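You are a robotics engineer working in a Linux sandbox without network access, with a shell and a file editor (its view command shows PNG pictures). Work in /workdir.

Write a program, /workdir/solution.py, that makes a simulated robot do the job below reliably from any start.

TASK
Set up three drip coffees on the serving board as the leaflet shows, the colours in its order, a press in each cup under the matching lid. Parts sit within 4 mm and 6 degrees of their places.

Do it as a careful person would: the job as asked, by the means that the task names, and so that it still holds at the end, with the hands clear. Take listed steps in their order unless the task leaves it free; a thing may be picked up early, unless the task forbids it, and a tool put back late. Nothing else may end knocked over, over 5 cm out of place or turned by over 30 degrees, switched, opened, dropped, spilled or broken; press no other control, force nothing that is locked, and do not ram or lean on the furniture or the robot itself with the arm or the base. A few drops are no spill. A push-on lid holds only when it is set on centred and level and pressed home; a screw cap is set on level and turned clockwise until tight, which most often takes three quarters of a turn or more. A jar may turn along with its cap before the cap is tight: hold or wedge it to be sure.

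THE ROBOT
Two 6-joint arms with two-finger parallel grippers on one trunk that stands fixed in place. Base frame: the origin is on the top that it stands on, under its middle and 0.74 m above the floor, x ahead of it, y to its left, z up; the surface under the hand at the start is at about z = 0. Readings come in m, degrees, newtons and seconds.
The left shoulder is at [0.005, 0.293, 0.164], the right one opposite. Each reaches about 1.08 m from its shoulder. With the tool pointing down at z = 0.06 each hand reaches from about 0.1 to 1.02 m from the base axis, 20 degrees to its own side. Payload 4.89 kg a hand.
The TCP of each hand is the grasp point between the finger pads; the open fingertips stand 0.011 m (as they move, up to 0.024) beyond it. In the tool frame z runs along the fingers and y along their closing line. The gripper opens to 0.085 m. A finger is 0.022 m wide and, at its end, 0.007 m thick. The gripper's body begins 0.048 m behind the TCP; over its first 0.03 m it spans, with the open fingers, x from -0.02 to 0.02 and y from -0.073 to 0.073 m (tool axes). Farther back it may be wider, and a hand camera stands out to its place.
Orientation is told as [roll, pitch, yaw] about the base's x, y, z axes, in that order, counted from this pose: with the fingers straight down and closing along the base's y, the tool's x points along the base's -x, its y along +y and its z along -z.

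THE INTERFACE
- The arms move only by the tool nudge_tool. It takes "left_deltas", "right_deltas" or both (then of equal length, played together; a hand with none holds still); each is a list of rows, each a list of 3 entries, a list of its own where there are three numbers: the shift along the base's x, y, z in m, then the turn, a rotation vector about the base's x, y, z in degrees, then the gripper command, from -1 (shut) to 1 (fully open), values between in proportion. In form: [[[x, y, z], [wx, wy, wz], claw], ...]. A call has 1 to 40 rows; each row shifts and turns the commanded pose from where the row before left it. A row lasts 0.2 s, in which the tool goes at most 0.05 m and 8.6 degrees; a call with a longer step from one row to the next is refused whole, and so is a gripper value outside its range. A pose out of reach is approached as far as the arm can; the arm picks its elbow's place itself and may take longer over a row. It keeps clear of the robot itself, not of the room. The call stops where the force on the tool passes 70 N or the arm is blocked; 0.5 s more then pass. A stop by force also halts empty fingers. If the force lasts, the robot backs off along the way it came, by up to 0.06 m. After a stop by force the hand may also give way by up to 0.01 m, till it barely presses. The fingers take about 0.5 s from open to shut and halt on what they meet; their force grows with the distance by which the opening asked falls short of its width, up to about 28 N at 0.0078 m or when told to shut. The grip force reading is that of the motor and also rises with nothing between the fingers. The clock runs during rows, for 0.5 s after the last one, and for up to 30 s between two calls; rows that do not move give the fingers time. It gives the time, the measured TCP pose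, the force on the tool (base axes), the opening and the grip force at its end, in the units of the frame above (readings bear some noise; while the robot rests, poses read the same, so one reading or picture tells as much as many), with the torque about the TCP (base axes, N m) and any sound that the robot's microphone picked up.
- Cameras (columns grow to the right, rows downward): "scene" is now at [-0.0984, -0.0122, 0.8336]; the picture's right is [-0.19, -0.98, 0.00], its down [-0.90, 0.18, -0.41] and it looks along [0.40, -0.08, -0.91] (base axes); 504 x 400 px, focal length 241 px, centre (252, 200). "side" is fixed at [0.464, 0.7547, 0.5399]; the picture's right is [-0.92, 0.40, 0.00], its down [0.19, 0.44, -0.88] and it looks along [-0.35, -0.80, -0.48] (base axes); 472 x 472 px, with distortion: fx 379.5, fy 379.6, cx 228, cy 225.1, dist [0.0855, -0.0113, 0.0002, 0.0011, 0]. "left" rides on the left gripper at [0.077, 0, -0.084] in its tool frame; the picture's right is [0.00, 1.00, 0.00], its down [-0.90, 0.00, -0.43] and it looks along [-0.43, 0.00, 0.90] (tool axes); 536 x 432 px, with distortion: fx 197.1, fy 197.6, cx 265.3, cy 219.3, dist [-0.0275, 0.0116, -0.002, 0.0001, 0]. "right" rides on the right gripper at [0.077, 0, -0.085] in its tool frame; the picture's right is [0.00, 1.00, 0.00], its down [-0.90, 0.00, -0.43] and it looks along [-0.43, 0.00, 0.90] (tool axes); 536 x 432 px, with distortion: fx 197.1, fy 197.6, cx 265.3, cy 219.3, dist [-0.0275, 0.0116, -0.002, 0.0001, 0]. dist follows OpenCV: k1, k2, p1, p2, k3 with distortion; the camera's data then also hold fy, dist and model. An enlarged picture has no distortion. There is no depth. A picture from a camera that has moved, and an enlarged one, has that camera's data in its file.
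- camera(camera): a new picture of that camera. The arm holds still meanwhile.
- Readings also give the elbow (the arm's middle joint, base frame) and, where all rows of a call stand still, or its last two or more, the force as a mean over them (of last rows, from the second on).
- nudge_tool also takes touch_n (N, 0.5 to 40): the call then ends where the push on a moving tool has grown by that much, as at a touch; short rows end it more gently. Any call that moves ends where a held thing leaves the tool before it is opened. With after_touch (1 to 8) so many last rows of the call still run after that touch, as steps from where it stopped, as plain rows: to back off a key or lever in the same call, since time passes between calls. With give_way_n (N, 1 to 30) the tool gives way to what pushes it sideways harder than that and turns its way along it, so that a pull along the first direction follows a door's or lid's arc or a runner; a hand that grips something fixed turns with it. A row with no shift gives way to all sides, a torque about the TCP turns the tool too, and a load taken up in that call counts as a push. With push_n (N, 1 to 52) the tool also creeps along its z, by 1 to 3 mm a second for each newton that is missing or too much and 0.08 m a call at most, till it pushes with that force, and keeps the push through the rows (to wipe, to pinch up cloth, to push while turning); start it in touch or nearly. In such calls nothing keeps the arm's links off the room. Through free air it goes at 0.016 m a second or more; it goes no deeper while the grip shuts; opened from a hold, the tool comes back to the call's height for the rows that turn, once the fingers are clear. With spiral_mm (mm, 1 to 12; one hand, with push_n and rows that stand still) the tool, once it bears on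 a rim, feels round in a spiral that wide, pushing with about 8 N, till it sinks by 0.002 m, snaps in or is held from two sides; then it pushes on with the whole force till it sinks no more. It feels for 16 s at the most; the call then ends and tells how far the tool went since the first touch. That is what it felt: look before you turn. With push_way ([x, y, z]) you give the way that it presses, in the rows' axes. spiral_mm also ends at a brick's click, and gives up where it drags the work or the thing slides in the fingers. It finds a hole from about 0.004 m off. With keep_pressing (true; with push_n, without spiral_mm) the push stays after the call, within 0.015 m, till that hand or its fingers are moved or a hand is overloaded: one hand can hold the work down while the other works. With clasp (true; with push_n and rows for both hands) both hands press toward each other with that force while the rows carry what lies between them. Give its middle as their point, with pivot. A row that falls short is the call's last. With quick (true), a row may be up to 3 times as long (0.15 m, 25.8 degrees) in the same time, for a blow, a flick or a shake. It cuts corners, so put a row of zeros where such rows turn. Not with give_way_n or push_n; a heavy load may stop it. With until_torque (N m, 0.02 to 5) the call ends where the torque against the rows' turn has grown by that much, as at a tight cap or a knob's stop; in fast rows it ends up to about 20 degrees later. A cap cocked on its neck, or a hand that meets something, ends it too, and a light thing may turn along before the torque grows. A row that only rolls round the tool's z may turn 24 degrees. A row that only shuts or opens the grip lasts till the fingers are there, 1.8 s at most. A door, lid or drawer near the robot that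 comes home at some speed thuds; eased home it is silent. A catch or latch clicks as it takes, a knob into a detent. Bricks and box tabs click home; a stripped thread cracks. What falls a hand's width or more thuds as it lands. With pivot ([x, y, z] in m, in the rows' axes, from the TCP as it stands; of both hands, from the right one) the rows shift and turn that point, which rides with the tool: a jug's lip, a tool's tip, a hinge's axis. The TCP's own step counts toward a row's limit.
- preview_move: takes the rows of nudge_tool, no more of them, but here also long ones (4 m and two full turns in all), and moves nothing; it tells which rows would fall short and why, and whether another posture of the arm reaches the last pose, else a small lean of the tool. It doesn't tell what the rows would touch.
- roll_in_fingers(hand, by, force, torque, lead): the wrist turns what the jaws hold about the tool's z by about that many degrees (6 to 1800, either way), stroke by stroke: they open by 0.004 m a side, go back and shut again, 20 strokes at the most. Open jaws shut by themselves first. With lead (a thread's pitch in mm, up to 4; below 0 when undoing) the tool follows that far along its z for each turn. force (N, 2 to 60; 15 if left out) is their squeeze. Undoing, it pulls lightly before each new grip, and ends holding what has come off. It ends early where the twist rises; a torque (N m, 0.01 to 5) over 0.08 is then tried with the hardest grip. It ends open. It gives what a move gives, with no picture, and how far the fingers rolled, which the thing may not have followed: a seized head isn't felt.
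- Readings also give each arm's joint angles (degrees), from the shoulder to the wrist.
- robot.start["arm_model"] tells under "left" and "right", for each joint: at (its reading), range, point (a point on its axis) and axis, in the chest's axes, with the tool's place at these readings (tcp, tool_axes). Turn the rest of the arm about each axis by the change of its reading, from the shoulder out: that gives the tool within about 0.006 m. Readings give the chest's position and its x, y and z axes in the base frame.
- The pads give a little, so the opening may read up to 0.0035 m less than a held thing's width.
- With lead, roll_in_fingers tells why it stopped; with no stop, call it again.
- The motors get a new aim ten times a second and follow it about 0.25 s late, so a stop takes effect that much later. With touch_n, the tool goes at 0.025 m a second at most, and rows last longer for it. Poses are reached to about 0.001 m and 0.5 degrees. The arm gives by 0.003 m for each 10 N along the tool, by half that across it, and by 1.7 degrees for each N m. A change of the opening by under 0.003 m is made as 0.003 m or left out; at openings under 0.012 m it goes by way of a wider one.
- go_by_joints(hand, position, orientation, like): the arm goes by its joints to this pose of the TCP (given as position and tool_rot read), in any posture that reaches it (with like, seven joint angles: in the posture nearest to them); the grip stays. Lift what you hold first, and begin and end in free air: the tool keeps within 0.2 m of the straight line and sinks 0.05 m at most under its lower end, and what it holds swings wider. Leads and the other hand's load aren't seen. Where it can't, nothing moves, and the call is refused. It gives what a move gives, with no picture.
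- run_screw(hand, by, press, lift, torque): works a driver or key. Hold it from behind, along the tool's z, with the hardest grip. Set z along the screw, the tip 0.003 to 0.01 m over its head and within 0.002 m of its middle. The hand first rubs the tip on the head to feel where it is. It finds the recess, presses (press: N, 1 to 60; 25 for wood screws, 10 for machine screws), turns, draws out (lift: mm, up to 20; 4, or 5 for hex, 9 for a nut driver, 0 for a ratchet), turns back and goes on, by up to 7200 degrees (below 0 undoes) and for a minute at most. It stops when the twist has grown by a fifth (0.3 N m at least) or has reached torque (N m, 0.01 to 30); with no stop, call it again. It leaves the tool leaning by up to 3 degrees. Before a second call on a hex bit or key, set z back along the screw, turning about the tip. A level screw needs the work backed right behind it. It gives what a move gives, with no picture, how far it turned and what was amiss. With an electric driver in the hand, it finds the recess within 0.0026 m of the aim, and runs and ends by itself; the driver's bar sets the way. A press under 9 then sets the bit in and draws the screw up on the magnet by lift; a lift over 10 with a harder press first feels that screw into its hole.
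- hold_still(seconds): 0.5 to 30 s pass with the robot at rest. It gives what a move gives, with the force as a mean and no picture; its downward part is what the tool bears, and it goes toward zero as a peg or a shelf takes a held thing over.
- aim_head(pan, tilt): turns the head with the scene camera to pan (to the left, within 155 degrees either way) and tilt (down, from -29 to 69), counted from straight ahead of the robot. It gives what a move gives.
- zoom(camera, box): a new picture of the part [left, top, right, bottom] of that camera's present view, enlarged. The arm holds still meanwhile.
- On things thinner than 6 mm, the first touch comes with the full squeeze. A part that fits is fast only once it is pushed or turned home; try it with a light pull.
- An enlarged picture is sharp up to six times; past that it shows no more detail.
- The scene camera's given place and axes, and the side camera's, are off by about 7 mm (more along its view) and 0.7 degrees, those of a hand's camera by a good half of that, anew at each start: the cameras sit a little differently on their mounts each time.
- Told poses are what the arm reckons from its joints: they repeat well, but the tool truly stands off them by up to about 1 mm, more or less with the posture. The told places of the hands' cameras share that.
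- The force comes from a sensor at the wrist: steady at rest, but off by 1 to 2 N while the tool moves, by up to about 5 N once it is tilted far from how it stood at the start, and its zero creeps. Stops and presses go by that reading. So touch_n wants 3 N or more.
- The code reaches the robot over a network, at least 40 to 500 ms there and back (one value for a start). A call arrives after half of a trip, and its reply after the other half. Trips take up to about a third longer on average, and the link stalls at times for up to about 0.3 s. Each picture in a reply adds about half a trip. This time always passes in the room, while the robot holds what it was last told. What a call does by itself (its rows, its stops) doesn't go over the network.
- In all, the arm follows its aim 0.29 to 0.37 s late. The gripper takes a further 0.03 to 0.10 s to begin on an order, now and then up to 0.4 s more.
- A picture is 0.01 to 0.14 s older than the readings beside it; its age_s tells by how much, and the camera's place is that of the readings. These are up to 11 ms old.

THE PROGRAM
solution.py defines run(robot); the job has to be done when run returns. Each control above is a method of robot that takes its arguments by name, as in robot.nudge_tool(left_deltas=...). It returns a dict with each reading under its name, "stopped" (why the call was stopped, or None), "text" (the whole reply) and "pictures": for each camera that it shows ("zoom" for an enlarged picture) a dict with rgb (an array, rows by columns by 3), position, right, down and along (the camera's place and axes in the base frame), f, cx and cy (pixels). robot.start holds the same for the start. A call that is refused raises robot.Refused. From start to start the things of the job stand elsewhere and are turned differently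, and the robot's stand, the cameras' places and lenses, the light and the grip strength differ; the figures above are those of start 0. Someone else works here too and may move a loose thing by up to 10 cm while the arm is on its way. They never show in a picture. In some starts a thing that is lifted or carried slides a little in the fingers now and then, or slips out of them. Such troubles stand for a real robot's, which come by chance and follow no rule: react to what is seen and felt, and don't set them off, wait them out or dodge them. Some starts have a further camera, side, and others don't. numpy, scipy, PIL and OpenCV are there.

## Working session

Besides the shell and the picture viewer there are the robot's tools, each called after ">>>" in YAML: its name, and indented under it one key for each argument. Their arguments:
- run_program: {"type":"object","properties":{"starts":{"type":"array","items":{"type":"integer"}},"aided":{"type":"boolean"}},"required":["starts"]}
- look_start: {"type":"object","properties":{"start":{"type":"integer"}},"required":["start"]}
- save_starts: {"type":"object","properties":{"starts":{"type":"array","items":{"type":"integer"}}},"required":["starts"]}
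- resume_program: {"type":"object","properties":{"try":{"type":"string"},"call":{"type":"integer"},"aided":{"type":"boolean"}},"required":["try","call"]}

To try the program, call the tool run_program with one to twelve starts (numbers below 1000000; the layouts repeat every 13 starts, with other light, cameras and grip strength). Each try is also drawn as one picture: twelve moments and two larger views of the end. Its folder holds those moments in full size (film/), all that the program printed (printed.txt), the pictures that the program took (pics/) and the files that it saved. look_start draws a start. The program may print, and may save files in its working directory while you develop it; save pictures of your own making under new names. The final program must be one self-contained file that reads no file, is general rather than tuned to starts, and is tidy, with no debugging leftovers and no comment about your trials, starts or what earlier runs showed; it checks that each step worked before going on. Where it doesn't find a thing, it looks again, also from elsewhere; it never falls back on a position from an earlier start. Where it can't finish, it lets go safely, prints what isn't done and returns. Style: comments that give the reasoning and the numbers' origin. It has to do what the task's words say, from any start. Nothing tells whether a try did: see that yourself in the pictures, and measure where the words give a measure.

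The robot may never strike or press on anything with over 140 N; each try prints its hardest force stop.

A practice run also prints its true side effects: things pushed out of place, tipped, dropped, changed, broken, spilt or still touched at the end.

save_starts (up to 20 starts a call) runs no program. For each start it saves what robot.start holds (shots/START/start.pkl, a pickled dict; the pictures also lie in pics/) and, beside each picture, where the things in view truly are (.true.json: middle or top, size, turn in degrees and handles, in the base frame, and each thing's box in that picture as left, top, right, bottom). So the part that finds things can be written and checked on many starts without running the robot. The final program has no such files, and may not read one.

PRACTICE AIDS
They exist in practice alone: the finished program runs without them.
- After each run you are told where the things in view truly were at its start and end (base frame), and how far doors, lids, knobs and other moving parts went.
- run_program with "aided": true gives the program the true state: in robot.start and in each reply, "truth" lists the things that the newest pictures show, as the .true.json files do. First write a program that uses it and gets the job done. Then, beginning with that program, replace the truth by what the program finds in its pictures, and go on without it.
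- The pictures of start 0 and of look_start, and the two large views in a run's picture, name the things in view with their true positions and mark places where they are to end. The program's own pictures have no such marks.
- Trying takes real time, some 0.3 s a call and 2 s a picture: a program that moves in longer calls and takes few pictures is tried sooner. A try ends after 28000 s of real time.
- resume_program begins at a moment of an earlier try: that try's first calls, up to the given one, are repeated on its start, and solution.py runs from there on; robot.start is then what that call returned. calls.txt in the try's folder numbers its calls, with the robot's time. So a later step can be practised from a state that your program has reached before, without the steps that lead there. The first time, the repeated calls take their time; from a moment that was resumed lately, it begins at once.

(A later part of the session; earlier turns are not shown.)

```bash
cd /workdir && cat src/c_arm.py src/d_plan.py
```

```text
# ---------------------------------------------------------------------------------------------
# The robot's shape, for telling how much room a pose leaves
# ---------------------------------------------------------------------------------------------

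# Link lengths and sideways offsets, from robot.start["arm_model"].
SHOULDER_Z, UPPER_ARM, FOREARM = 0.164, 0.425, 0.392
UPPER_ARM_OFFSET, WRIST_OFFSET, WRIST_LINK, WRIST_TO_TCP = 0.138, 0.134, 0.100, 0.242
FULL_OPENING = 0.085
FINGERS_DOWN = np.diag([-1.0, 1.0, -1.0])   # the tool's axes at roll = pitch = yaw = 0
# The head's mast as balls (x, y, z, radius): its foot, the bracket across it, the pole leaning back.
MAST = np.array([[0, 0, 0.03, 0.05], [0, 0, 0.07, 0.05]] + [[x, 0, 0.095, 0.03] for x in (0.045, -0.05, -0.08, -0.11)]
                + [[-0.02 - 0.11 * t, 0, 0.12 + 0.7 * t, 0.035] for t in np.linspace(0, 1, 16)])


def tool_axes(yaw, lean=0.0):
    """The tool turned by yaw and leant about its closing line; a positive lean raises the camera."""
    return turn("z", yaw) @ turn("y", lean) @ FINGERS_DOWN


def fingertip(opening):
    """How far the tips stand beyond the TCP. The fingers swing on 57 mm links, 11 to 24 mm."""
    return 0.024 - 0.057 + np.sqrt(0.057 ** 2 - (opening / 2 - 0.0063) ** 2)


def gripper_balls(opening):
    """The gripper as balls (x, y, z, radius) in the tool frame."""
    half, tip = opening / 2, fingertip(opening)
    finger = [(x, half + 0.005 + out, tip - back, 0.006)
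              for x in (-0.006, 0.006) for back, out in ((0.005, 0), (0.015, 0.003), (0.027, 0.003))]
    elbow_y = 0.048 + 0.12 * opening
    finger += [(0, half + 0.017, tip - 0.047, 0.015), (0, (half + 0.017 + elbow_y) / 2, -0.06, 0.016),
               (0, elbow_y, -0.085, 0.017), (0, 0.015, -0.068, 0.021)]
    body = [(0, 0, -0.105, 0.04), (0, 0, -0.135, 0.04), (0, 0, -0.17, 0.04),
            (-0.043, 0, -0.082, 0.021), (-0.043, 0, -0.1, 0.021),      # the block opposite the camera
            (0.055, 0, -0.105, 0.015), (0.081, 0, -0.093, 0.023)]      # the camera and its bracket
    return np.array(finger + [(x, -y, z, r) for x, y, z, r in finger] + body)


def ball_chain(start, end, count, radius):
    """Balls along a link, for N poses at once: (N, count, 4)."""
    t = np.linspace(0, 1, count)[None, :, None]
    centres = start[:, None] * (1 - t) + end[:, None] * t
    return np.concatenate([centres, np.full(centres.shape[:2] + (1,), radius)], axis=2)


def gap_between(a, b):
    """Smallest gap between two sets of balls, (N, A, 4) and (N or 1, B, 4), for each of N poses."""
    apart = np.linalg.norm(a[:, :, None, :3] - b[:, None, :, :3], axis=3)
    return (apart - a[:, :, None, 3] - b[:, None, :, 3]).min(axis=(1, 2))


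@dataclass
class Body:
    """One arm at N poses: its balls, and whether each pose is within the joints' ranges."""
    root: np.ndarray      # base, shoulder housing and upper arm
    middle: np.ndarray    # elbow and forearm
    hand: np.ndarray      # wrist and gripper
    reached: np.ndarray

    def balls(self):
        return np.concatenate([self.root, self.middle, self.hand], axis=1)


class ArmShape:
    """Inverse kinematics of one arm in its usual posture: elbow up, wrist ahead of the forearm."""

    def __init__(self, side, model):
        self.base = np.array(model["point"][0][:2] + [0.0])
        self.sign = 1.0 if side == "left" else -1.0    # the arms are mirror images

    def polar(self, tcp, axes):
        """Heading of the arm's plane, and the wrist's distance from the base within that plane."""
        wrist = tcp - WRIST_TO_TCP * axes[..., 2] - self.base
        distance = np.maximum(np.hypot(wrist[..., 0], wrist[..., 1]), WRIST_OFFSET)
        heading = np.arctan2(wrist[..., 1], wrist[..., 0]) + self.sign * np.arcsin(WRIST_OFFSET / distance)
        return np.degrees(heading), np.sqrt(distance ** 2 - WRIST_OFFSET ** 2)

    def directions(self, heading):
        """Unit vectors along the arm's plane and toward the side that the shoulder stands out to."""
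        c, s = np.cos(np.radians(heading)), np.sin(np.radians(heading))
        return np.stack([c, s, 0 * c], -1), self.sign * np.stack([s, -c, 0 * c], -1)

    def from_polar(self, heading, reach, height, twist, lean):
        """Poses from the polar description; twist is the tool's yaw counted from the heading."""
        ahead, aside = self.directions(heading)
        axes = tool_axes(heading + twist, lean)
        tcp = self.base + reach[..., None] * ahead + WRIST_OFFSET * aside + WRIST_TO_TCP * axes[..., 2]
        tcp[..., 2] = height
        return tcp, axes

    def body(self, tcp, axes, opening):
        heading, reach = self.polar(tcp, axes)
        ahead, aside = self.directions(heading)
        wrist = tcp - WRIST_TO_TCP * axes[:, :, 2]
        link = self.sign * unit(np.cross(aside, axes[:, :, 2]))
        wrist_root = wrist - WRIST_LINK * link
        hub = np.broadcast_to(self.base + SHOULDER_Z * UP, wrist.shape)
        out, up = ((wrist_root - hub) * ahead).sum(1), wrist_root[:, 2] - SHOULDER_Z
        span = np.hypot(out, up)
        bend = np.arccos(np.clip((span ** 2 - UPPER_ARM ** 2 - FOREARM ** 2) / (2 * UPPER_ARM * FOREARM), -1, 1))
        lift = np.arctan2(out, up) - np.arctan2(FOREARM * np.sin(bend), UPPER_ARM + FOREARM * np.cos(bend))
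        elbow = hub + UPPER_ARM * (np.sin(lift)[:, None] * ahead + np.cos(lift)[:, None] * UP)
        twist = np.arctan2((axes[:, :, 1] * link).sum(1), -(axes[:, :, 0] * link).sum(1))
        # A few degrees inside the joints' ranges, and well away from the singular postures.
        reached = ((reach > 0.07) & (np.degrees(bend) > 20) & (np.degrees(bend) < 160)
                   & (np.degrees(lift) > -88) & (np.abs(np.degrees(twist)) < 168) & (np.abs(heading) < 165))
        grip = gripper_balls(opening)
        grip = np.concatenate([tcp[:, None] + np.einsum("nij,kj->nki", axes, grip[:, :3]),
                               np.broadcast_to(grip[:, 3:], (len(tcp), len(grip), 1))], axis=2)
        offset = UPPER_ARM_OFFSET * aside
        root = [ball_chain(hub - 0.15 * UP, hub - 0.12 * UP, 2, 0.076), ball_chain(hub - 0.08 * UP, hub, 3, 0.062),
                ball_chain(hub + 0.05 * aside, hub + 0.155 * aside, 4, 0.062),
                ball_chain(hub + offset, elbow + offset, 10, 0.055)]
        middle = [ball_chain(elbow + 0.155 * aside, elbow, 4, 0.062),
                  ball_chain(elbow, wrist_root - WRIST_OFFSET * aside, 9, 0.046)]
        hand = [ball_chain(wrist_root - (WRIST_OFFSET + 0.01) * aside, wrist_root, 4, 0.044),
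                ball_chain(wrist_root - 0.02 * link, wrist, 4, 0.044),
                ball_chain(wrist - 0.02 * axes[:, :, 2], wrist + 0.04 * axes[:, :, 2], 2, 0.044), grip]
        return Body(*(np.concatenate(group, axis=1) for group in (root, middle, hand)), reached)


# ---------------------------------------------------------------------------------------------
# Planning: which hand, how turned, and along which way
# ---------------------------------------------------------------------------------------------

# Gaps that the ball model has to show. The first three are where preview_move starts to object.
KEEP_FROM_OWN_ARM, KEEP_FROM_OTHER_ARM, KEEP_FROM_MAST, KEEP_FROM_THINGS = 0.027, 0.028, 0.004, 0.004
AMPLE_ROOM = 0.014                  # more room than this is not worth a worse posture
CARRY_CLEARANCE = 0.02
TALLEST_LOOSE = KINDS["glass"].height
CAMERA_IN_TOOL = np.array([0.077, 0.0, -0.084])
YAWS = np.arange(-180.0, 180.0, 10.0)
LEANS = (0.0, 12.0, 24.0, 36.0, 46.0)
MOST_LEAN_IN_CUP = 12.0             # with more, the fingers would meet the cup's rim
# Where an idle arm waits: its heading, counted outward. It stays above the leaflet's height.
PARK_HEADINGS = (120.0, 150.0, 80.0, 20.0)
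PARK_REACH, PARK_HEIGHT = 0.36, 0.36


def grasp_offset(kind, axes):
    """From a part's foot to the TCP that holds it.

    The point 12 mm behind the fingertips lies on the part's axis. A leaning pad's corner hangs
    lower than its middle, so the hold is that much higher.
    """
    spec, along = KINDS[kind], axes[..., 2]
    lean_sine = np.hypot(along[..., 0], along[..., 1])[..., None]
    return (spec.tip_z + 0.012 + 0.006 * lean_sine) * UP - (fingertip(spec.width) - 0.012) * along


def carry_height(kind, foot_z):
    """How high a part's foot travels at the least: over any loose thing, and over its seat's rim."""
    return max(TALLEST_LOOSE + CARRY_CLEARANCE, foot_z + KINDS[kind].entry + CARRY_CLEARANCE + 0.005)


def look_past_load(target, tcp_z, axes):
    """The TCP from which the camera sees a target beside the held part, not behind it.

    A ray parallel to the tool's z passes the widest part, the cup's flange, with 37 mm to spare.
    """
    camera, along = axes @ CAMERA_IN_TOOL, axes[..., 2]
    distance = (target[2] - tcp_z - camera[..., 2]) / along[..., 2]
    return target - distance[..., None] * along - camera


@dataclass
class Plan:
    part: Part
    side: str
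    park: float
    lean: float
    take_yaw: float
    leave_yaw: float
    cost: float


class Planner:
    def __init__(self, world, shapes):
        self.world, self.shapes = world, shapes

    def parked(self, side, heading):
        shape = self.shapes[side]
        return shape.from_polar(*np.array([[shape.sign * heading], [PARK_REACH], [PARK_HEIGHT], [0.0], [0.0]]))

    def room(self, side, tcp, axes, opening, other, without=(), keep=KEEP_FROM_THINGS):
        """By how much each pose exceeds the gaps it has to keep; below zero it can't be used."""
        body = self.shapes[side].body(tcp, axes, opening)
        room = np.full(len(tcp), -1.0)
        ok = body.reached
        if ok.any():
            balls = body.balls()[ok]
            room[ok] = np.min([gap_between(body.hand[ok], body.root[ok]) - KEEP_FROM_OWN_ARM,
                               gap_between(balls, MAST[None]) - KEEP_FROM_MAST,
                               gap_between(balls, other) - KEEP_FROM_OTHER_ARM,
                               self.world.gap(body.hand[ok], without) - keep,
                               self.world.gap(balls[:, 5:-body.hand.shape[1]]) - KEEP_FROM_THINGS], axis=0)
        return room

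    def room_to_take(self, side, part, axes, other):
        grasp = at_height(part.xy, part.z) + grasp_offset(part.kind, axes)
        return np.min([self.room(side, grasp + rise * UP, axes, part.spec.open_to_take, other, (part,))
                       for rise in (0.0, 0.035, 0.08, 0.14)], axis=0)

    def room_to_leave(self, side, part, foot, axes, other):
        seat = [p for p in self.world.parts if np.linalg.norm(p.xy - foot[:2]) < 0.02]
        down = foot + grasp_offset(part.kind, axes)
        rise = carry_height(part.kind, foot[2]) - foot[2]
        poses = [down, down + 0.4 * rise * UP, down + rise * UP,
                 look_past_load(foot + part.spec.entry * UP, down[:, 2] + rise, axes)]
        return np.min([self.room(side, tcp, axes, part.spec.open_to_leave, other, [part] + seat)
                       for tcp in poses], axis=0)

    def posture_cost(self, side, xy, axes, room):
        """Little room costs most; a wrist turned far from its middle costs a little."""
        heading, _ = self.shapes[side].polar(np.broadcast_to(at_height(xy, 0), (len(axes), 3)), axes)
        cost = np.maximum(AMPLE_ROOM - room, 0) / AMPLE_ROOM * 3 + np.abs(wrap(YAWS - heading)) / 300
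        return np.where(room < 0, np.inf, cost)

    def plans(self, part, foot, parks, busy):
        """Ways to bring a part's foot to a place, best first.

        parks lists the headings at which each arm can wait; busy is the arm that is at work.
        """
        found = []
        in_cup = part.kind == "press" and foot[2] > 0.05
        for lean in LEANS:
            if (in_cup and lean > MOST_LEAN_IN_CUP) or any(p.cost < lean / 12 + 0.8 for p in found):
                break
            axes = tool_axes(YAWS, lean)
            for side, idle in (SIDES, SIDES[::-1]):
                for rank, park in enumerate(parks[idle]):
                    other = self.shapes[idle].body(*self.parked(idle, park), FULL_OPENING).balls()
                    take = self.posture_cost(side, part.xy, axes, self.room_to_take(side, part, axes, other))
                    if np.isinf(take.min()):
                        continue
                    leave = self.posture_cost(side, foot, axes, self.room_to_leave(side, part, foot, axes, other))
                    both = take[:, None] + leave[None] + np.abs(wrap(YAWS[:, None] - YAWS[None])) / 400
                    i, j = np.unravel_index(both.argmin(), both.shape)
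                    cost = both[i, j] + lean / 12 + 0.3 * (rank > 0) + 0.5 * (side != busy)
                    if np.isfinite(cost):
                        found.append(Plan(part, side, park, lean, YAWS[i], YAWS[j], cost))
                        if both[i, j] < 1.0:
                            break
        return sorted(found, key=lambda p: p.cost)

    def route(self, side, start, goal, opening, other, load=None):
        """Legs (up, across, down) from one pose to another, or None if there is no free way.

        The way across swings round the arm's own base, as the arm itself does. It is as low as the
        things under it allow. load is the held part and its foot's place in the tool frame.
        """
        shape = self.shapes[side]
        ends = []
        for tcp, axes in (start, goal):
            heading, reach = shape.polar(tcp, axes)
            yaw, lean, _ = Rotation.from_matrix(axes @ FINGERS_DOWN).as_euler("ZYX", degrees=True)
            ends.append(np.array([heading, reach, 0.0, wrap(yaw - heading), lean]))
        t = np.linspace(0, 1, 41)
        across = ends[0] + t[:, None] * (ends[1] - ends[0])
        lowest = max(min(start[0][2], goal[0][2]), TALLEST_LOOSE + 0.045)
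        for height, bulge in itertools.product(np.arange(lowest, 0.46, 0.02), (0.0, 0.06, 0.14, -0.12)):
            polar = across.copy()
            polar[:, 1] += bulge * np.sin(np.pi * t)
            polar[:, 2] = np.maximum(height, start[0][2] + t * (goal[0][2] - start[0][2]))
            tcp, axes = shape.from_polar(*polar.T)
            # What the ends differ by from the polar form (a slight roll) is blended in along the way.
            for weight, end, index in ((1 - t, start, 0), (t, goal, -1)):
                rest = Rotation.from_matrix(axes[index].T @ end[1]).as_rotvec()
                axes = axes @ Rotation.from_rotvec(weight[:, None] * rest).as_matrix()
                tcp[:, :2] += weight[:, None] * (end[0] - tcp[index])[:2]
            without = [load[0]] if load else []
            room = self.room(side, tcp, axes, opening, other, without, CARRY_CLEARANCE)
            if load:
                room = np.minimum(room, self.room_under_load(tcp, axes, *load))
            # A way may begin or end in a tight spot, if it gets no tighter than that.
            ends_room = self.room(side, tcp[[0, -1]], axes[[0, -1]], opening, other, without)
            if room.min() >= 0 or (height > 0.3 and room.min() >= min(ends_room.min(), 0) - 0.002 > -0.03):
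                return [straight(start, (tcp[0], axes[0])), (tcp, axes), straight((tcp[-1], axes[-1]), goal)]
        return None

    def room_under_load(self, tcp, axes, part, foot_in_tool):
        foot = tcp + axes @ foot_in_tool
        angle = np.radians(np.arange(0, 360, 45))
        rim = part.spec.blocks[0][0] * np.column_stack([np.cos(angle), np.sin(angle), 0 * angle])
        points = np.concatenate([foot[:, None] + rim, foot[:, None]], axis=1)
        gap = self.world.gap(np.concatenate([points, np.zeros(points.shape[:2] + (1,))], axis=2), [part])
        return np.minimum(gap, foot[:, 2] - TALLEST_LOOSE) - (CARRY_CLEARANCE - 0.003)


def straight(start, goal):
    """A leg from one pose to another: the TCP goes straight and the tool turns evenly."""
    t = np.linspace(0, 1, 9)[:, None]
    swing = Rotation.from_matrix(goal[1] @ start[1].T).as_rotvec()
    return start[0] + t * (goal[0] - start[0]), Rotation.from_rotvec(t * swing).as_matrix() @ start[1]
```

```bash
cd /workdir && cat src/e_hand.py src/f_fit.py src/g_board.py
```

```text
# ---------------------------------------------------------------------------------------------
# Moving a hand
# ---------------------------------------------------------------------------------------------

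ROW_SHIFT, ROW_TURN, MOST_ROWS = 0.042, 8.0, 40     # a little under what a row and a call may hold
TOUCH_N = 4.0                                       # the force reads up to 2 N off while moving


class Setback(Exception):
    """A step did not go as planned; the job looks at the table again and makes a new plan."""


class Hand:
    """One arm's moves. Rows count from the commanded pose, so that pose is kept track of as aim."""

    def __init__(self, robot, side):
        self.robot, self.side = robot, side
        self.reply = robot.start
        self.aim = self.pose()
        self.opening = FULL_OPENING
        self.load = None      # the part that is held
        self.parked_at = None

    def pose(self):
        axes = Rotation.from_euler("xyz", self.reply[f"{self.side}_tool_rot"], degrees=True).as_matrix()
        return np.array(self.reply[f"{self.side}_position"]), axes @ FINGERS_DOWN

    @property
    def width(self):
        return self.reply[f"{self.side}_grip_width"]

    @property
    def force(self):
        return np.array(self.reply[f"{self.side}_contact_force"])

    def row(self, shift=(0, 0, 0), swing=(0, 0, 0)):
        return [[float(v) for v in shift], [float(v) for v in swing], 2 * self.opening / FULL_OPENING - 1]

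    def rows(self, legs, step):
        """Rows along the legs. Each leg starts and ends slowly, so that no corner is cut."""
        rows = []
        for tcp, axes in legs:
            swings = Rotation.from_matrix(axes[1:] @ axes[:-1].transpose(0, 2, 1)).as_rotvec()
            effort = np.maximum(np.linalg.norm(np.diff(tcp, axis=0), axis=1) / step,
                                np.degrees(np.linalg.norm(swings, axis=1)) / ROW_TURN)
            done = np.concatenate([[0], np.cumsum(effort + 1e-9)])
            if done[-1] < 1e-3:
                continue
            count = int(np.ceil(done[-1])) + (2 if done[-1] > 1 else 0)
            pace = np.minimum(1.0, (np.minimum(np.arange(count), np.arange(count)[::-1]) + 0.8) / 2.3)
            while done[-1] * pace.max() > pace.sum():
                pace = np.insert(pace, len(pace) // 2, pace.max())
            at = np.interp(np.concatenate([[0], np.cumsum(pace)]) / pace.sum() * done[-1], done, np.arange(len(done)))
            i = np.minimum(at.astype(int), len(swings) - 1)
            part = (at - i)[:, None]
            points = tcp[i] + part * (tcp[i + 1] - tcp[i])
            turns = Rotation.from_rotvec(part * swings[i]) * Rotation.from_matrix(axes[i])
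            rows += [self.row(points[k + 1] - points[k], (turns[k + 1] * turns[k].inv()).as_rotvec(degrees=True))
                     for k in range(len(pace))]
        return rows

    def send(self, rows, **options):
        """Plays the rows; tells why they were stopped, or None."""
        for first in range(0, len(rows), MOST_ROWS):
            self.reply = self.robot.nudge_tool(**{f"{self.side}_deltas": rows[first:first + MOST_ROWS]}, **options)
            if self.reply["stopped"] or "as far as the arm can" in self.reply["text"]:
                self.aim = self.pose()
                return self.reply["stopped"] or "out of reach"
        return None

    def can_follow(self, legs):
        """Whether the robot itself finds every pose of the legs within reach."""
        rows = self.rows(legs, ROW_SHIFT)
        merge = -(-len(rows) // MOST_ROWS)      # a preview takes longer rows, but no more of them
        merged = []
        for first in range(0, len(rows), max(merge, 1)):
            swing = Rotation.identity()
            for row in rows[first:first + merge]:
                swing = Rotation.from_rotvec(row[1], degrees=True) * swing
            merged.append(self.row(np.sum([r[0] for r in rows[first:first + merge]], 0), swing.as_rotvec(degrees=True)))
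        return not merged or "short" not in self.robot.preview_move(**{f"{self.side}_deltas": merged})["text"]

    def follow(self, legs, step=ROW_SHIFT):
        self.parked_at = None
        stopped = self.send(self.rows(legs, step) + [self.row()])
        if stopped:
            raise Setback(f"the {self.side} hand was stopped: {stopped}")
        self.aim = legs[-1][0][-1], legs[-1][1][-1]
        if np.linalg.norm(self.pose()[0] - self.aim[0]) > 0.006:
            self.aim = self.pose()
            raise Setback(f"the {self.side} hand did not get where it was sent")

    def go(self, tcp, axes=None, step=ROW_SHIFT):
        self.follow([straight(self.aim, (tcp, self.aim[1] if axes is None else axes))], step)

    def settle(self, within=0.0005):
        """Takes out what the joints' play has left. The play then acts the other way, hence 0.7."""
        for _ in range(3):
            tcp, axes = self.pose()
            miss = self.aim[0] - tcp
            swing = Rotation.from_matrix(self.aim[1] @ axes.T).as_rotvec(degrees=True)
            if np.linalg.norm(miss[:2]) < within and abs(miss[2]) < 0.001 and np.linalg.norm(swing) < 0.6:
                return
            if self.send([self.row(0.7 * miss, 0.5 * swing), self.row()]):
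                raise Setback(f"the {self.side} hand was stopped while settling")

    def lower(self, depth, step):
        """Goes straight down until it touches something; tells whether it did."""
        count = max(int(np.ceil(depth / step)), 1)
        goal = self.aim[0] - depth * UP, self.aim[1]
        stopped = self.send([self.row((0, 0, -depth / count))] * count, touch_n=TOUCH_N)
        if not stopped:
            self.aim = goal
        elif "force" not in stopped:
            raise Setback(f"the {self.side} hand was stopped: {stopped}")
        return bool(stopped)

    def set_opening(self, opening):
        self.opening = opening
        self.send([self.row()])



# ---------------------------------------------------------------------------------------------
# Fitting a known shape's outline to the edges in a picture
# ---------------------------------------------------------------------------------------------

EDGE_CONTRAST = 0.02      # a step of this size in tone counts half; the grain stays well under it


class Picture:
    """An enlarged picture, which has no distortion. mount corrects the camera's told place."""

    def __init__(self, data, mount=np.zeros(6)):
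        self.data = data
        self.rgb = data["rgb"]
        # The root evens out edges on black parts and edges on bright ones.
        self.tone = cv2.GaussianBlur(np.sqrt(self.rgb.astype(np.float32) / 255), (0, 0), 0.8)
        self.place(mount)
        self.error_per_metre = 0.02
        self.blockers = np.zeros((0, 4))      # the robot's balls, which hide what is behind them

    def place(self, mount):
        told = Rotation.from_matrix(np.column_stack([self.data[k] for k in ("right", "down", "along")]))
        self.position, self.axes = moved((np.array(self.data["position"]), told.as_matrix()), mount)

    def project(self, points):
        seen = (points - self.position) @ self.axes
        return [self.data["cx"], self.data["cy"]] + self.data["f"] * seen[..., :2] / np.maximum(seen[..., 2:], 1e-3)

    def sample(self, pixels, image=None):
        flat = pixels.reshape(-1, pixels.shape[-2], 2).astype(np.float32)
        values = cv2.remap(self.tone if image is None else image, flat, None, cv2.INTER_LINEAR,
                           borderMode=cv2.BORDER_REPLICATE)
        return values.reshape(pixels.shape[:-1] + (-1,))

    def pixel_size(self, point):
        return np.linalg.norm(point - self.position) / self.data["f"]

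    def doubt(self, point):
        """How far off a place on the table may be: the camera's own error grows with the distance."""
        return self.error_per_metre * np.linalg.norm(point - self.position)

    def in_frame(self, points):
        pixels = self.project(points)
        return ((pixels > 3) & (pixels < np.array(self.rgb.shape[1::-1]) - 4)).all(axis=-1)

    def shows(self, points):
        """Which points are in the frame and not behind the robot."""
        rays = points - self.position
        length = np.linalg.norm(rays, axis=1, keepdims=True)
        centres = self.blockers[:, :3] - self.position
        along = np.clip(rays / length @ centres.T, 0, length)
        miss_squared = (centres ** 2).sum(1) - 2 * along * (rays / length @ centres.T) + along ** 2
        return self.in_frame(points) & (miss_squared > self.blockers[:, 3] ** 2).all(axis=1)


def moved(pose, change):
    """A pose (origin, axes) after a shift and a turn (in radians), both along its own axes."""
    return pose[0] + pose[1] @ change[:3], pose[1] @ Rotation.from_rotvec(change[3:]).as_matrix()


def upright(origin, yaw=0.0):
    return np.array(origin, float), turn("z", yaw)


def placed(pose, points):
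    return pose[0] + points @ pose[1].T


def seen_from(pose, points):
    """Points of the base frame in the pose's own frame."""
    return (points - pose[0]) @ pose[1]


def circle(radius, z, count=48):
    """Points of a level circle and the tangents there, as rows (x, y, z, dx, dy, dz)."""
    angle = (np.arange(count) + 0.5) * 2 * np.pi / count
    c, s, one = np.cos(angle), np.sin(angle), np.ones(count)
    return np.column_stack([radius * c, radius * s, z * one, -s, c, 0 * one])


def line(start, end, count):
    start, end = np.array(start, float), np.array(end, float)
    t = (np.arange(count)[:, None] + 0.5) / count
    return np.column_stack([start + t * (end - start), np.tile(unit(end - start), (count, 1))])


class Edges:
    """How much of an edge there is across an outline, at each of its points and up to reach pixels off."""

    def __init__(self, picture, pose, outline, reach):
        self.picture, self.points = picture, outline[:, :3]
        self.pixels = picture.project(placed(pose, self.points))
        along = unit(picture.project(placed(pose, self.points + 1e-4 * outline[:, 3:6])) - self.pixels)
        self.normals = along[:, ::-1] * [1, -1]
        reach = int(np.ceil(2 * reach))
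        self.offsets = np.arange(-reach, reach + 1) / 2
        spots = self.pixels[:, None] + (np.arange(-reach - 6, reach + 7) / 2)[:, None] * self.normals[:, None]
        before, on, after = (picture.sample(spots + step * along[:, None]) for step in (-1.5, 0, 1.5))
        tone = (before + on + after) / 3
        across = np.linalg.norm(tone[:, 4:] - tone[:, :-4], axis=2)
        lengthwise = np.linalg.norm(after - before, axis=2)[:, 2:-2] * 2 / 3
        # An edge runs along the outline and is a peak across it; a shadow's slow fade is none.
        self.contrast = np.maximum(across - lengthwise, 0)[:, 4:-4]
        self.slope = across[:, 3:-3]
        self.peaks = (across[:, 4:-4] >= across[:, 3:-5]) & (across[:, 4:-4] > across[:, 5:-3])
        self.strength = self.peaks * self.contrast ** 2 / (self.contrast ** 2 + EDGE_CONTRAST ** 2)

    def rates(self, pose):
        """Pixels across the outline per unit of each of the six changes of the pose."""
        moves = [self.picture.project(placed(moved(pose, 1e-5 * e), self.points)) - self.pixels for e in np.eye(6)]
        return (np.array(moves) * self.normals).sum(axis=2).T / 1e-5

    def nearest(self, width):
        """For each point, the offset of the best edge within about width pixels, and its weight."""
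        merit = self.strength * np.exp(-0.5 * (self.offsets / width) ** 2)
        rows, best = np.arange(len(merit)), merit.argmax(axis=1)
        low, top, high = (self.slope[rows, best + k] for k in range(3))
        fraction = np.clip(0.5 * (low - high) / np.minimum(low - 2 * top + high, -1e-6), -0.5, 0.5)
        return self.offsets[best] + fraction / 2, merit[rows, best]


@dataclass
class Fit:
    pose: tuple
    support: float        # the share of the visible outline that lies on an edge
    share_seen: float     # the share of the outline that neither the frame nor the robot cuts off
    edges: Edges = None

    @property
    def xy(self):
        return self.pose[0][:2]


def fit_outline(picture, outline_at, pose, spans, hidden=None):
    """Moves a shape until its outline lies on the picture's edges.

    outline_at gives the outline as seen from a point in the shape's frame. spans are how far each of
    the pose's six changes is searched, 0 where it is known. hidden tells which points are covered.
    """
    spans = np.array(spans, float)
    free = spans > 0

    def edges_at(pose, reach):
        outline = outline_at(seen_from(pose, picture.position))
        points = placed(pose, outline[:, :3])
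        seen = picture.shows(points)
        share = seen.mean()
        if hidden is not None:
            seen &= ~hidden(points)
        return (Edges(picture, pose, outline[seen], reach) if seen.sum() >= 15 else None), share

    # A search on ever finer grids cannot be caught by a near, wrong edge as a descent could.
    start, window = pose, spans
    per_axis = {1: 41, 2: 31, 3: 15}.get(free.sum(), 7)
    while True:
        edges, share = edges_at(pose, 1)
        if edges is None:
            return Fit(pose, 0.0, share)
        rates = edges.rates(pose)
        swing = np.percentile(np.abs(rates) * window, 90, axis=0)
        edges, _ = edges_at(pose, min(np.linalg.norm(swing), 70) + 2)
        step = 2 * swing.max() / (per_axis - 1)
        ticks = [np.linspace(-w, w, 2 * int(np.ceil(s / step - 0.01)) + 1) if w else [0.0] for w, s in zip(window, swing)]
        changes = np.array(list(itertools.product(*ticks)))
        slack = max(0.5 * step, 0.7)
        blunt = ndimage.grey_dilation(edges.strength, structure=-0.5 * (np.arange(-40, 41)[None] / 2 / slack) ** 2 * 0.5)
        columns = np.clip(np.rint(2 * changes @ rates.T).astype(int) + len(edges.offsets) // 2, 0, len(edges.offsets) - 1)
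        pose = moved(pose, changes[blunt[np.arange(len(rates)), columns].sum(axis=1).argmax()])
        if step < 1.5:
            break
        window = np.minimum(window, window * 1.5 * step / np.maximum(swing, 1e-9))

    for width in (1.5, 1.0, 1.0, 0.8):
        edges, share = edges_at(pose, 3)
        if edges is None:
            return Fit(pose, 0.0, share)
        offsets, weights = edges.nearest(width)
        rates = edges.rates(pose)[:, free]
        gone = np.concatenate([seen_from(start, pose[0]), Rotation.from_matrix(start[1].T @ pose[1]).as_rotvec()])
        pull = 1.0 / spans[free] ** 2       # toward the start, for what the outline does not tell
        change = np.zeros(6)
        change[free] = np.linalg.solve(rates.T * weights @ rates + np.diag(pull),
                                       rates.T * weights @ offsets - pull * gone[free])
        pose = moved(pose, change)
    edges, share = edges_at(pose, 3)
    return Fit(pose, 0.0, share) if edges is None else Fit(pose, edges.nearest(1.0)[1].mean(), share, edges)


def slab_outline(eye):
    """The slab's edge against the table."""
    pieces = []
    for axis, sign in itertools.product((0, 1), (-1, 1)):
        start, end = np.array(BOARD_HALF + (SLAB_Z,)), np.array(BOARD_HALF + (SLAB_Z,))
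        start[axis] = end[axis] = sign * BOARD_HALF[axis]
        start[1 - axis] *= -1
        if sign * eye[axis] > BOARD_HALF[axis]:      # this side's face shows, so its foot meets the table
            start[2] = end[2] = 0.0
        pieces.append(line(start, end, (20, 60)[axis]))
    return np.vstack(pieces)


def board_outline(eye):
    rings = [circle(radius, RING_Z, 40) + [along, 0, 0, 0, 0, 0] for along, *radii in RINGS for radius in radii]
    return np.vstack([slab_outline(eye)] + rings)


def fit_board(picture, board, within, hidden=None):
    start = upright(at_height(board, 0), board[2])
    return fit_outline(picture, board_outline, start, (within, within, 0, 0, 0, within / 0.25), hidden)


def board_place(pose):
    return np.array([*pose[0][:2], np.degrees(np.arctan2(pose[1][1, 0], pose[1][0, 0]))])


def fit_mount(pictures, board):
    """A hand camera's mounting error and the board's place, from views of the board from several sides.

    Gives also the worst view's support. Each view is first fitted by itself, to find the right edges.
    """
    fits = [fit_board(picture, board, 0.025) for picture in pictures]
    fits = [fit_outline(p, board_outline, f.pose, (0.004, 0.004, 0.008, 0, 0, 0)) for p, f in zip(pictures, fits)]
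    poses, guess = [f.pose for f in fits], np.concatenate([np.zeros(6), board])
    usual_error = np.array([0.004] * 3 + [0.007] * 3)       # as the robot's description gives it

    def board_pose(values):
        return upright(at_height(values[6:8], 0), values[8])

    for width in (2.0, 1.5, 1.0, 0.8):
        matches = []
        for picture, pose in zip(pictures, poses):
            outline = board_outline(seen_from(pose, picture.position))
            edges = Edges(picture, pose, outline[picture.shows(placed(pose, outline[:, :3]))], 5)
            matches.append((edges, *edges.nearest(width)))

        def misses(values):
            rows = [values[:6] / usual_error]
            for edges, offsets, weights in matches:
                edges.picture.place(values[:6])
                shift = edges.picture.project(placed(board_pose(values), edges.points)) - edges.pixels
                rows.append(((shift * edges.normals).sum(axis=1) - offsets) * np.sqrt(weights))
            return np.concatenate(rows)

        guess = least_squares(misses, guess, x_scale=[*usual_error, 0.004, 0.004, 1.0], loss="soft_l1").x
        misses(guess)
        poses = [board_pose(guess)] * len(pictures)
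    return guess[:6], guess[6:], min(weights.mean() for _, _, weights in matches)
```

```bash
cd /workdir && cat src/g_shapes.py src/h_find.py dev/data.py dev/layouts.py dev/plan_test.py dev/t_bl.py
```

```text
class Shape:
    """A round part as the camera sees it. The numbers are (radius, height) in mm.

    solid is the section of what is opaque; circles are its sharp edges; walls are the stretches of
    the section whose flanks show against the background. The circles in telling are the ones that
    it is searched by, and those in face are where its colour is read.
    """
    CELL = 0.00025

    def __init__(self, solid, circles, walls, telling, face):
        self.circles, self.walls = np.array(circles) / 1000, np.array(walls).reshape(-1, 2, 2) / 1000
        self.telling = self.circles[:telling]
        self.face = np.vstack([circle(r / 1000, z / 1000, 40 if z < 60 else 12)[:, :3] for r, z in face])
        section = np.array(solid) / 1000
        self.radius, self.top = section.max(axis=0)
        cells = np.zeros((int(self.top / self.CELL) + 3, int(self.radius / self.CELL) + 3), np.uint8)
        cv2.fillPoly(cells, [np.rint(section / self.CELL).astype(np.int32)], 1)
        self.cells = cv2.erode(cells, np.ones((3, 3))) > 0      # so that an edge does not hide itself

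    def hides(self, points, eye):
        """Which points the part covers for an eye; both are given in the part's frame."""
        rays = unit(eye - points)
        nearest = -(points * rays).sum(axis=1, keepdims=True) + rays[:, 2:] * self.top / 2
        reach = np.hypot(self.radius, self.top / 2)
        spots = points[:, None] + np.maximum(nearest + np.arange(-reach, reach, 0.001), 0.001)[..., None] * rays[:, None]
        rows = np.rint(spots[..., 2] / self.CELL).astype(int)
        columns = np.rint(np.hypot(spots[..., 0], spots[..., 1]) / self.CELL).astype(int)
        inside = self.cells[np.clip(rows, -1, len(self.cells) - 1), np.minimum(columns, self.cells.shape[1] - 1)]
        return inside.any(axis=1)

    def outline(self, eye):
        pieces = [circle(radius, z, int(10 + 1500 * radius)) for radius, z in self.circles]
        bearing, distance = np.arctan2(eye[1], eye[0]), max(np.hypot(eye[0], eye[1]), 1e-6)
        for (r0, z0), (r1, z1) in self.walls:
            # A cone's flanks are where its radius at the eye's height is tangent to the line of sight.
            cosine = (r0 + (r1 - r0) * (eye[2] - z0) / (z1 - z0)) / distance
            for angle in (bearing + np.array([-1, 1]) * np.arccos(cosine) if abs(cosine) < 0.9 else ()):
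                c, s = np.cos(angle), np.sin(angle)
                count = int(2 + 300 * (z1 - z0) * distance / np.linalg.norm(eye))
                pieces.append(line((r0 * c, r0 * s, z0), (r1 * c, r1 * s, z1), count))
        outline = np.vstack(pieces)
        return outline[~self.hides(outline[:, :3], eye)]


SHAPES = {
    # Of a glass, only the milk in it is opaque.
    "glass": Shape(solid=((0, 9), (23.5, 9), (24.6, 26.2), (0, 26.2)),
                   circles=((24.6, 26.2), (29.1, 78), (26.5, 78)),
                   walls=(((26.5, 3), (29.1, 78)),),
                   telling=1, face=((9, 26.5), (15, 26.5), (20, 26.5))),
    "cup": Shape(solid=((0, 0), (24.5, 0), (24.5, 7), (40, 7), (41.1, 10.3), (39.3, 8), (29, 8), (29, 62), (30, 62),
                        (30, 64), (27.6, 64), (27.6, 25), (0, 25)),
                 circles=((41.1, 10.3), (29.9, 64), (27.6, 64)),
                 walls=(((29.3, 12), (29.3, 60)),),
                 telling=2, face=((33, 9), (36, 9), (28.8, 64.2))),
    "press": Shape(solid=((0, 0), (25.5, 0), (25.5, 4), (3, 3), (3, 28), (6, 28), (6, 46), (0, 46)),
                   circles=((25.5, 4), (5.5, 46)),
                   walls=(((3, 4), (3, 28)), ((6, 28), (6, 45))),
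                   telling=1, face=((10, 4), (15, 4), (20, 4))),
    "lid": Shape(solid=((0, 0), (26, 0), (26, 7), (31.5, 8), (31.5, 9.5), (20, 19), (7, 21), (7.2, 36), (0, 36)),
                 circles=((31.5, 9.3), (7.2, 35.5)),
                 walls=(((7.1, 22), (7.2, 35)),),
                 telling=1, face=((15, 21), (23, 17), (27, 14))),
    "pot": Shape(solid=((0, 0), (22, 0), (25, 16), (25, 41), (26, 42), (26, 45), (15, 50), (5, 52), (5, 61), (0, 61)),
                 circles=((26, 44), (5, 60.3), (22, 0)),
                 walls=(((22, 0), (25, 16)), ((25, 16), (25, 41))),
                 telling=1, face=((10, 52), (15, 51), (20, 49))),
}


# ---------------------------------------------------------------------------------------------
# Finding things without a guess of where they are
# ---------------------------------------------------------------------------------------------

TABLE_AREA = ((-0.08, 0.72), (-0.86, 0.86))     # x and y: all that either hand could reach on the table


class TableView:
    """A picture redrawn as from straight above, where level circles are true circles."""

    def __init__(self, picture, cell):
        self.picture, self.cell = picture, cell
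        coarse = np.stack(np.meshgrid(*(np.arange(*span, 0.02) for span in TABLE_AREA), [0.02], indexing="ij"), -1)
        seen = coarse[self.usable(coarse)][:, :2]
        low, high = (seen.min(0) - 0.03, seen.max(0) + 0.03) if len(seen) else (np.zeros(2), np.full(2, 0.1))
        self.xy = np.stack(np.meshgrid(*map(np.arange, low, high, (cell, cell)), indexing="ij"), -1)

    def usable(self, points):
        """In the frame, and seen at no more than 60 degrees from straight above."""
        return self.picture.in_frame(points) & (unit(self.picture.position - points)[..., 2] > 0.5)

    def directions(self, z):
        """Edge directions in the level at z, as the cosine and sine of twice their normal's angle.

        Doubling the angle makes it the same whichever side of the edge is the brighter one.
        """
        points = np.dstack([self.xy, np.full(self.xy.shape[:2], z)])
        sharpness = self.cell / self.picture.pixel_size(points[self.usable(points)].mean(axis=0))
        tone = cv2.GaussianBlur(self.picture.tone, (0, 0), max(0.4 * sharpness, 0.3))
        dx, dy = np.gradient(self.picture.sample(self.picture.project(points), tone), axis=(0, 1))
        xx, yy, xy = (cv2.GaussianBlur((a * b).sum(axis=2), (0, 0), 0.7) for a, b in ((dx, dx), (dy, dy), (dx, dy)))
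        scale = self.usable(points) / (xx + yy + (EDGE_CONTRAST / 2) ** 2)
        return (xx - yy) * scale, 2 * xy * scale

    def match(self, directions, outline):
        """For each place of an outline, how well the edges run along it: from -1 to 1."""
        cells = np.rint(outline[:, :2] / self.cell).astype(int)
        half = np.abs(cells).max(axis=0)
        tx, ty = outline[:, 3], outline[:, 4]
        total = 0
        for field_, weights in zip(directions, (ty * ty - tx * tx, -2 * tx * ty)):
            kernel = np.zeros(2 * half + 1, np.float32)
            np.add.at(kernel, tuple((cells + half).T), weights / len(outline))
            total = total + cv2.filter2D(field_.astype(np.float32), -1, kernel, borderType=cv2.BORDER_CONSTANT)
        return total


def colour_of(picture, kind, pose):
    """A part's colour ("" for the kinds that have one), or None if no part of the kind looks so.

    The face is compared with the table round it, so that light and colour cast drop out. The limits
    lie between the ranges that the kinds take up in sample pictures from all three cameras.
    """
    shape, eye = SHAPES[kind], seen_from(pose, picture.position)

    def log_colours(points):
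        points = placed(pose, points[~shape.hides(points, eye)])
        points = points[picture.shows(points)]
        return np.log(picture.sample(picture.project(points)[None], picture.rgb)[0] + 4.0) if len(points) > 9 else None

    face = log_colours(shape.face)
    around = log_colours(np.vstack([circle(r, -pose[0][2])[:, :3] for r in (0.05, 0.065, 0.08)]))
    if face is None or around is None:
        return None
    table_like = around[:, 2] - around[:, 0] + 0.3 * around[:, 1]       # bluish and bright
    red, green, blue = np.median(face, axis=0) - np.median(around[table_like >= np.percentile(table_like, 60)], axis=0)
    warmth, redness = red - blue, red - green
    looks = {("glass", ""): green > -0.05 and 0.27 < warmth < 0.8,
             ("press", ""): -0.6 < green < 0.7 and -0.05 < warmth < 0.65,
             ("pot", ""): green > 0.12 and 0.05 < warmth < 0.32}
    for painted in ("cup", "lid"):
        looks[painted, "black"] = green < -0.7 and warmth < 0.7 and redness < 0.45
        looks[painted, "red"] = redness > 0.75 and warmth > 0.8
        looks[painted, "gold"] = green > -0.8 and warmth > 0.65 and 0.12 < redness < 0.7
    return next((colour for (k, colour), fits in looks.items() if k == kind and fits), None)


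# Least support for a find, and a head start where two kinds fit in one spot: a cup's mouth also
# passes for a lid, and milk or the pot's top for a press, far better than the other way round.
LEAST_SUPPORT = {"cup": 0.5, "glass": 0.42, "pot": 0.42, "lid": 0.5, "press": 0.5}
HEAD_START = {"cup": 0.25, "glass": 0.2, "pot": 0.2, "lid": 0.0, "press": 0.0}


def find_parts(picture, world):
    """The loose parts that stand upright in clear view."""
    view = TableView(picture, 0.0015)
    seen = World([p for p in world.parts if p.ring is not None], world.board, world.leaflet)

    def is_free(kind, xy):
        face = SHAPES[kind].face + at_height(xy, 0)
        return seen.gap(np.array([[[*xy, 0.012, 0.0]]]))[0] > 0.005 and seen.covers(face, picture.position).mean() < 0.4

    fits = []
    for kind, shape in SHAPES.items():
        match = np.mean([view.match(view.directions(z), circle(r, z, 120)) for r, z in shape.telling], axis=0)
        peaks = (match == ndimage.maximum_filter(match, 15)) & (match > (0.3 if kind == "cup" else 0.45))
        for xy in view.xy[peaks][np.argsort(-match[peaks])[:15]]:
            if is_free(kind, xy):
                fit = fit_outline(picture, shape.outline, upright(at_height(xy, 0)), (0.004, 0.004, 0, 0, 0, 0),
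                                  lambda points: seen.covers(points, picture.position))
                colour = colour_of(picture, kind, fit.pose)
                if fit.support > LEAST_SUPPORT[kind] and fit.share_seen > 0.35 and colour is not None:
                    fits.append((fit.support + HEAD_START[kind], kind, colour, fit))
    found = []
    for _, kind, colour, fit in sorted(fits, key=lambda entry: -entry[0]):
        if is_free(kind, fit.xy):
            # A part that is half cut off is not sure enough to count, but it does take up its spot.
            seen.parts.append(Part(kind, colour, fit.xy, doubt=picture.doubt(fit.pose[0])))
            if fit.share_seen > 0.7:
                found.append(seen.parts[-1])
    return found


def find_board(picture):
    """The place of the board's slab, or None. Which end has the small ring is still open."""
    view = TableView(picture, 0.003)
    directions, slab = view.directions(SLAB_Z), slab_outline(np.zeros(3))
    best, place = 0.45, None
    for yaw in np.arange(0.0, 180.0, 2.0):
        match = view.match(directions, (slab.reshape(-1, 3) @ turn("z", yaw).T).reshape(-1, 6))
        if match.max() > best:
            best, place = match.max(), np.append(view.xy.reshape(-1, 2)[match.argmax()], yaw)
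    return place


def on_leaflet(across, up):
    """Points of the leaflet's face in its own frame, from shares of its width and its height."""
    across, up = np.broadcast_arrays(across, up)
    return np.stack([up * LEAFLET_DEPTH, (1 - 2 * across) * LEAFLET_HALF_WIDTH, up * LEAFLET_TOP], axis=-1)


def find_leaflet(picture):
    """The leaflet's place, or None. It stands behind the parts and faces the robot."""
    corners = on_leaflet([0.0, 0.0, 1.0, 1.0], [0.0, 1.0, 1.0, 0.0])
    outline = np.vstack([line(corners[k - 1], corners[k], 50) for k in range(4)])
    fits = [fit_outline(picture, lambda _eye: outline, upright((x, y, 0)), (0.06, 0.08, 0, 0, 0, 0.25))
            for x in (0.46, 0.55, 0.64) for y in np.arange(-0.36, 0.37, 0.12)]
    fits.sort(key=lambda fit: -fit.support * fit.share_seen)
    # The head camera's own error shows as a tilt and a height, so those are left free at the end.
    fits = [fit_outline(picture, lambda _eye: outline, fit.pose, (0.02, 0.02, 0.015, 0, 0, 0.06)) for fit in fits[:4]]
    best = max(fits, key=lambda fit: fit.support * fit.share_seen)
    return best.pose if best.support * best.share_seen > 0.5 else None
import pickle,json,cv2,numpy as np,glob,os
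RUNS={0:'runs/010_start0',**{s:f'runs/011_start{s}' for s in range(1,13)}}
import functools
@functools.lru_cache(4)
def calls(run):
    C=pickle.load(open(f'/workdir/{run}/calls.pkl','rb'))
    F=[f for f in sorted(glob.glob(f'/workdir/{run}/pics/*.png'),key=lambda f:int(os.path.basename(f).split('_')[0])) if not os.path.basename(f).startswith('000')]
    P=[c for c in C if c['pics']]
    assert len(F)==len(P),(run,len(F),len(P))
    for c,f in zip(P,F): c['file']=f
    return C
def pic(run,c):
    (cam,p),=c['pics'].items(); p=dict(p)
    p['rgb']=np.ascontiguousarray(cv2.imread(c['file'])[...,::-1]); return p
def tagged(run,tag):
    return [c for c in calls(run) if c['pics'] and c['name'] in('camera','zoom') and (c['tag']==tag or (isinstance(c['tag'],tuple) and c['tag'][0]==tag))]
def tile(ims,n,size=None):
    if size: ims=[cv2.resize(i,None,fx=size/max(i.shape[:2]),fy=size/max(i.shape[:2]),interpolation=cv2.INTER_AREA) for i in ims]
    h=max(i.shape[0] for i in ims); w=max(i.shape[1] for i in ims)
    rows=(len(ims)+n-1)//n
    o=np.zeros((rows*h,n*w,3),np.uint8)
    for k,i in enumerate(ims): o[k//n*h:k//n*h+i.shape[0],k%n*w:k%n*w+i.shape[1]]=i
    return o
def show(ims,n,size=None): cv2.imwrite('/workdir/view/m.png',tile(ims,n,size)[...,::-1])
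import sys; sys.path.insert(0,'/workdir/dev')
from layouts import load_src,kc
def pinhole(p):
    if 'dist' not in p: return p
    K=np.array([[p['f'],0,p['cx']],[0,p.get('fy',p['f']),p['cy']],[0,0,1]]); K2=K.copy(); K2[1,1]=p['f']
    q=dict(p); m=cv2.initUndistortRectifyMap(K,np.array(p['dist']),None,K2,p['rgb'].shape[1::-1],cv2.CV_32FC1)
    q['rgb']=cv2.remap(p['rgb'],*m,cv2.INTER_CUBIC,borderMode=cv2.BORDER_REPLICATE); del q['dist']; return q
AM=pickle.load(open('/workdir/shots/0/start.pkl','rb'))['arm_model']
def tool(M,reply,side):
    return np.array(reply[side+'_position']),M.Rotation.from_euler('xyz',reply[side+'_tool_rot'],degrees=True).as_matrix()@M.FINGERS_DOWN
def last_reply(run,c):
    if 'left_position' in c['reply']: return c['reply']
    return [k for k in calls(run) if k['n']<c['n'] and 'left_position' in k['reply']][-1]['reply']
def picture(M,run,c,mounts={}):
    cam=c['args']['camera']; P=M.Picture(pinhole(pic(run,c)),mounts.get(cam,np.zeros(6))); P.cam=cam
    r=last_reply(run,c); B=[M.MAST+[0,0,0,0.01]]
    for s in M.SIDES:
        t,a=tool(M,r,s); B.append(M.ArmShape(s,AM[s]).body(t[None],a[None],r[s+'_grip_width']).balls()[0])
    B=np.vstack(B); P.blockers=B[np.linalg.norm(B[:,:3]-P.position,axis=1)>B[:,3]+0.02]
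    return P
def truth(c,name=None): return [t for t in c['reply']['truth'] if name is None or name in t['name']]
def draw(P,edges,im=None,scale=1):
    im=cv2.resize(P.rgb,None,fx=scale,fy=scale,interpolation=cv2.INTER_CUBIC) if im is None else im
    if edges is None: return im
    o,w=edges.nearest(1.0)
    for p,k in zip(edges.pixels,w): cv2.circle(im,tuple(int(round(v*16)) for v in (p+0.5)*scale-0.5),12,(int(255*(1-k)),int(255*k),int(255*(k<0.5))),-1,cv2.LINE_AA,4)
    return im
def nm(t):
    k,c=kc(t); return f'{c} {k}'.strip()
def foot(t): return np.array(t['centre'][:2]+[t['foot_top_z'][0]])
def nearest(c,name,at): return min([t for t in truth(c) if nm(t)==name],key=lambda t:np.linalg.norm(np.array(t['centre'])-at),default=None)
import json,glob,numpy as np,pickle
def things(s):
    seen={}
    for f in glob.glob(f'/workdir/shots/{s}/pics/*.true.json'):
        for t in json.load(open(f))['things']: seen[(t['name'],tuple(t['centre']))]=t
    return list(seen.values())
KN={'glass':'glass','cup':'cup','press':'press','lid':'lid','pot':'pot'}
def kc(t):
    w=t['name'].split(); return (KN.get(w[-1]), w[0] if w[0] in('red','gold','black') else '')
def world_of(M,T):
    w=M.World()
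    for t in T:
        k,c=kc(t)
        if k: w.parts.append(M.Part(k,c,np.array(t['centre'][:2])))
        elif t['name']=='serving board': w.board=np.array(t['centre'][:2]+[t['yaw']])
        elif t['name']=='leaflet':
            a=np.radians(t['yaw']+90); w.leaflet=np.array([t['centre'][0]-0.0965*np.cos(a),t['centre'][1]-0.0965*np.sin(a),t['yaw']+90])
    return w
def load_src(*names):
    import types,sys
    M=types.ModuleType('M'); sys.modules['M']=M
    exec(compile(''.join(open(f'/workdir/src/{n}.py').read() for n in names),'M','exec'),M.__dict__); return M
import sys,time; sys.path.insert(0,'/workdir/dev')
from layouts import *
M=load_src('a_head','b_world','c_arm','d_plan')
for s in range(13):
    w=world_of(M,things(s)); am=pickle.load(open(f'shots/{s}/start.pkl','rb'))['arm_model']
    P=M.Planner(w,{h:M.ArmShape(h,am[h]) for h in M.SIDES}); busy='left'; out=[]; t0=time.time()
    for kind in M.KINDS:
        for i,p in enumerate([p for p in w.parts if p.kind==kind]):
            ring=3 if kind=='pot' else i
            foot=M.at_height(w.ring_xy(ring),p.spec.seat_z)
            pl=P.plans(p,foot,{h:M.PARK_HEADINGS for h in M.SIDES},busy)
            if not pl: out.append(f'{kind}{p.xy}:NONE')
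            else:
                q=pl[0]; busy=q.side
                if q.cost>1.5 or q.lean: out.append(f'{kind}{p.xy}:{q.side[0]} p{q.park:.0f} l{q.lean:.0f} c{q.cost:.1f}')
            p.xy=foot[:2]; p.z=foot[2]; p.ring=ring
    print(s,f'{time.time()-t0:.0f}s',' | '.join(out))
import sys,time; sys.path.insert(0,'/workdir/dev')
from data import *
from layouts import things,world_of
np.set_printoptions(precision=3,suppress=True,linewidth=200)
M=load_src('a_head','b_world','c_arm','d_plan','f_fit','g_board','g_shapes','h_find')
ims=[]
for s,r in RUNS.items():
    if s==6: continue
    w=world_of(M,things(s)); P=picture(M,r,tagged(r,'scene')[0]); t0=time.time(); b=M.find_board(P); t1=time.time(); L=M.find_leaflet(P); t2=time.time()
    print(s,'board',None if b is None else (b-w.board),'leaflet',L and M.board_place(L)-w.leaflet,L and L[0][2].round(3),round(t1-t0,1),round(t2-t1,1))
    Q=picture(M,r,tagged(r,'leaflet')[0]); L=M.find_leaflet(Q); print('      zoomed',L and M.board_place(L)-w.leaflet,L and L[0][2].round(3))
    a,u=np.meshgrid(np.linspace(0.5,1,420),np.linspace(0.5,0,326)); ims.append(Q.sample(Q.project(M.placed(L,M.on_leaflet(a,u))),Q.rgb))
show(ims,4)
```

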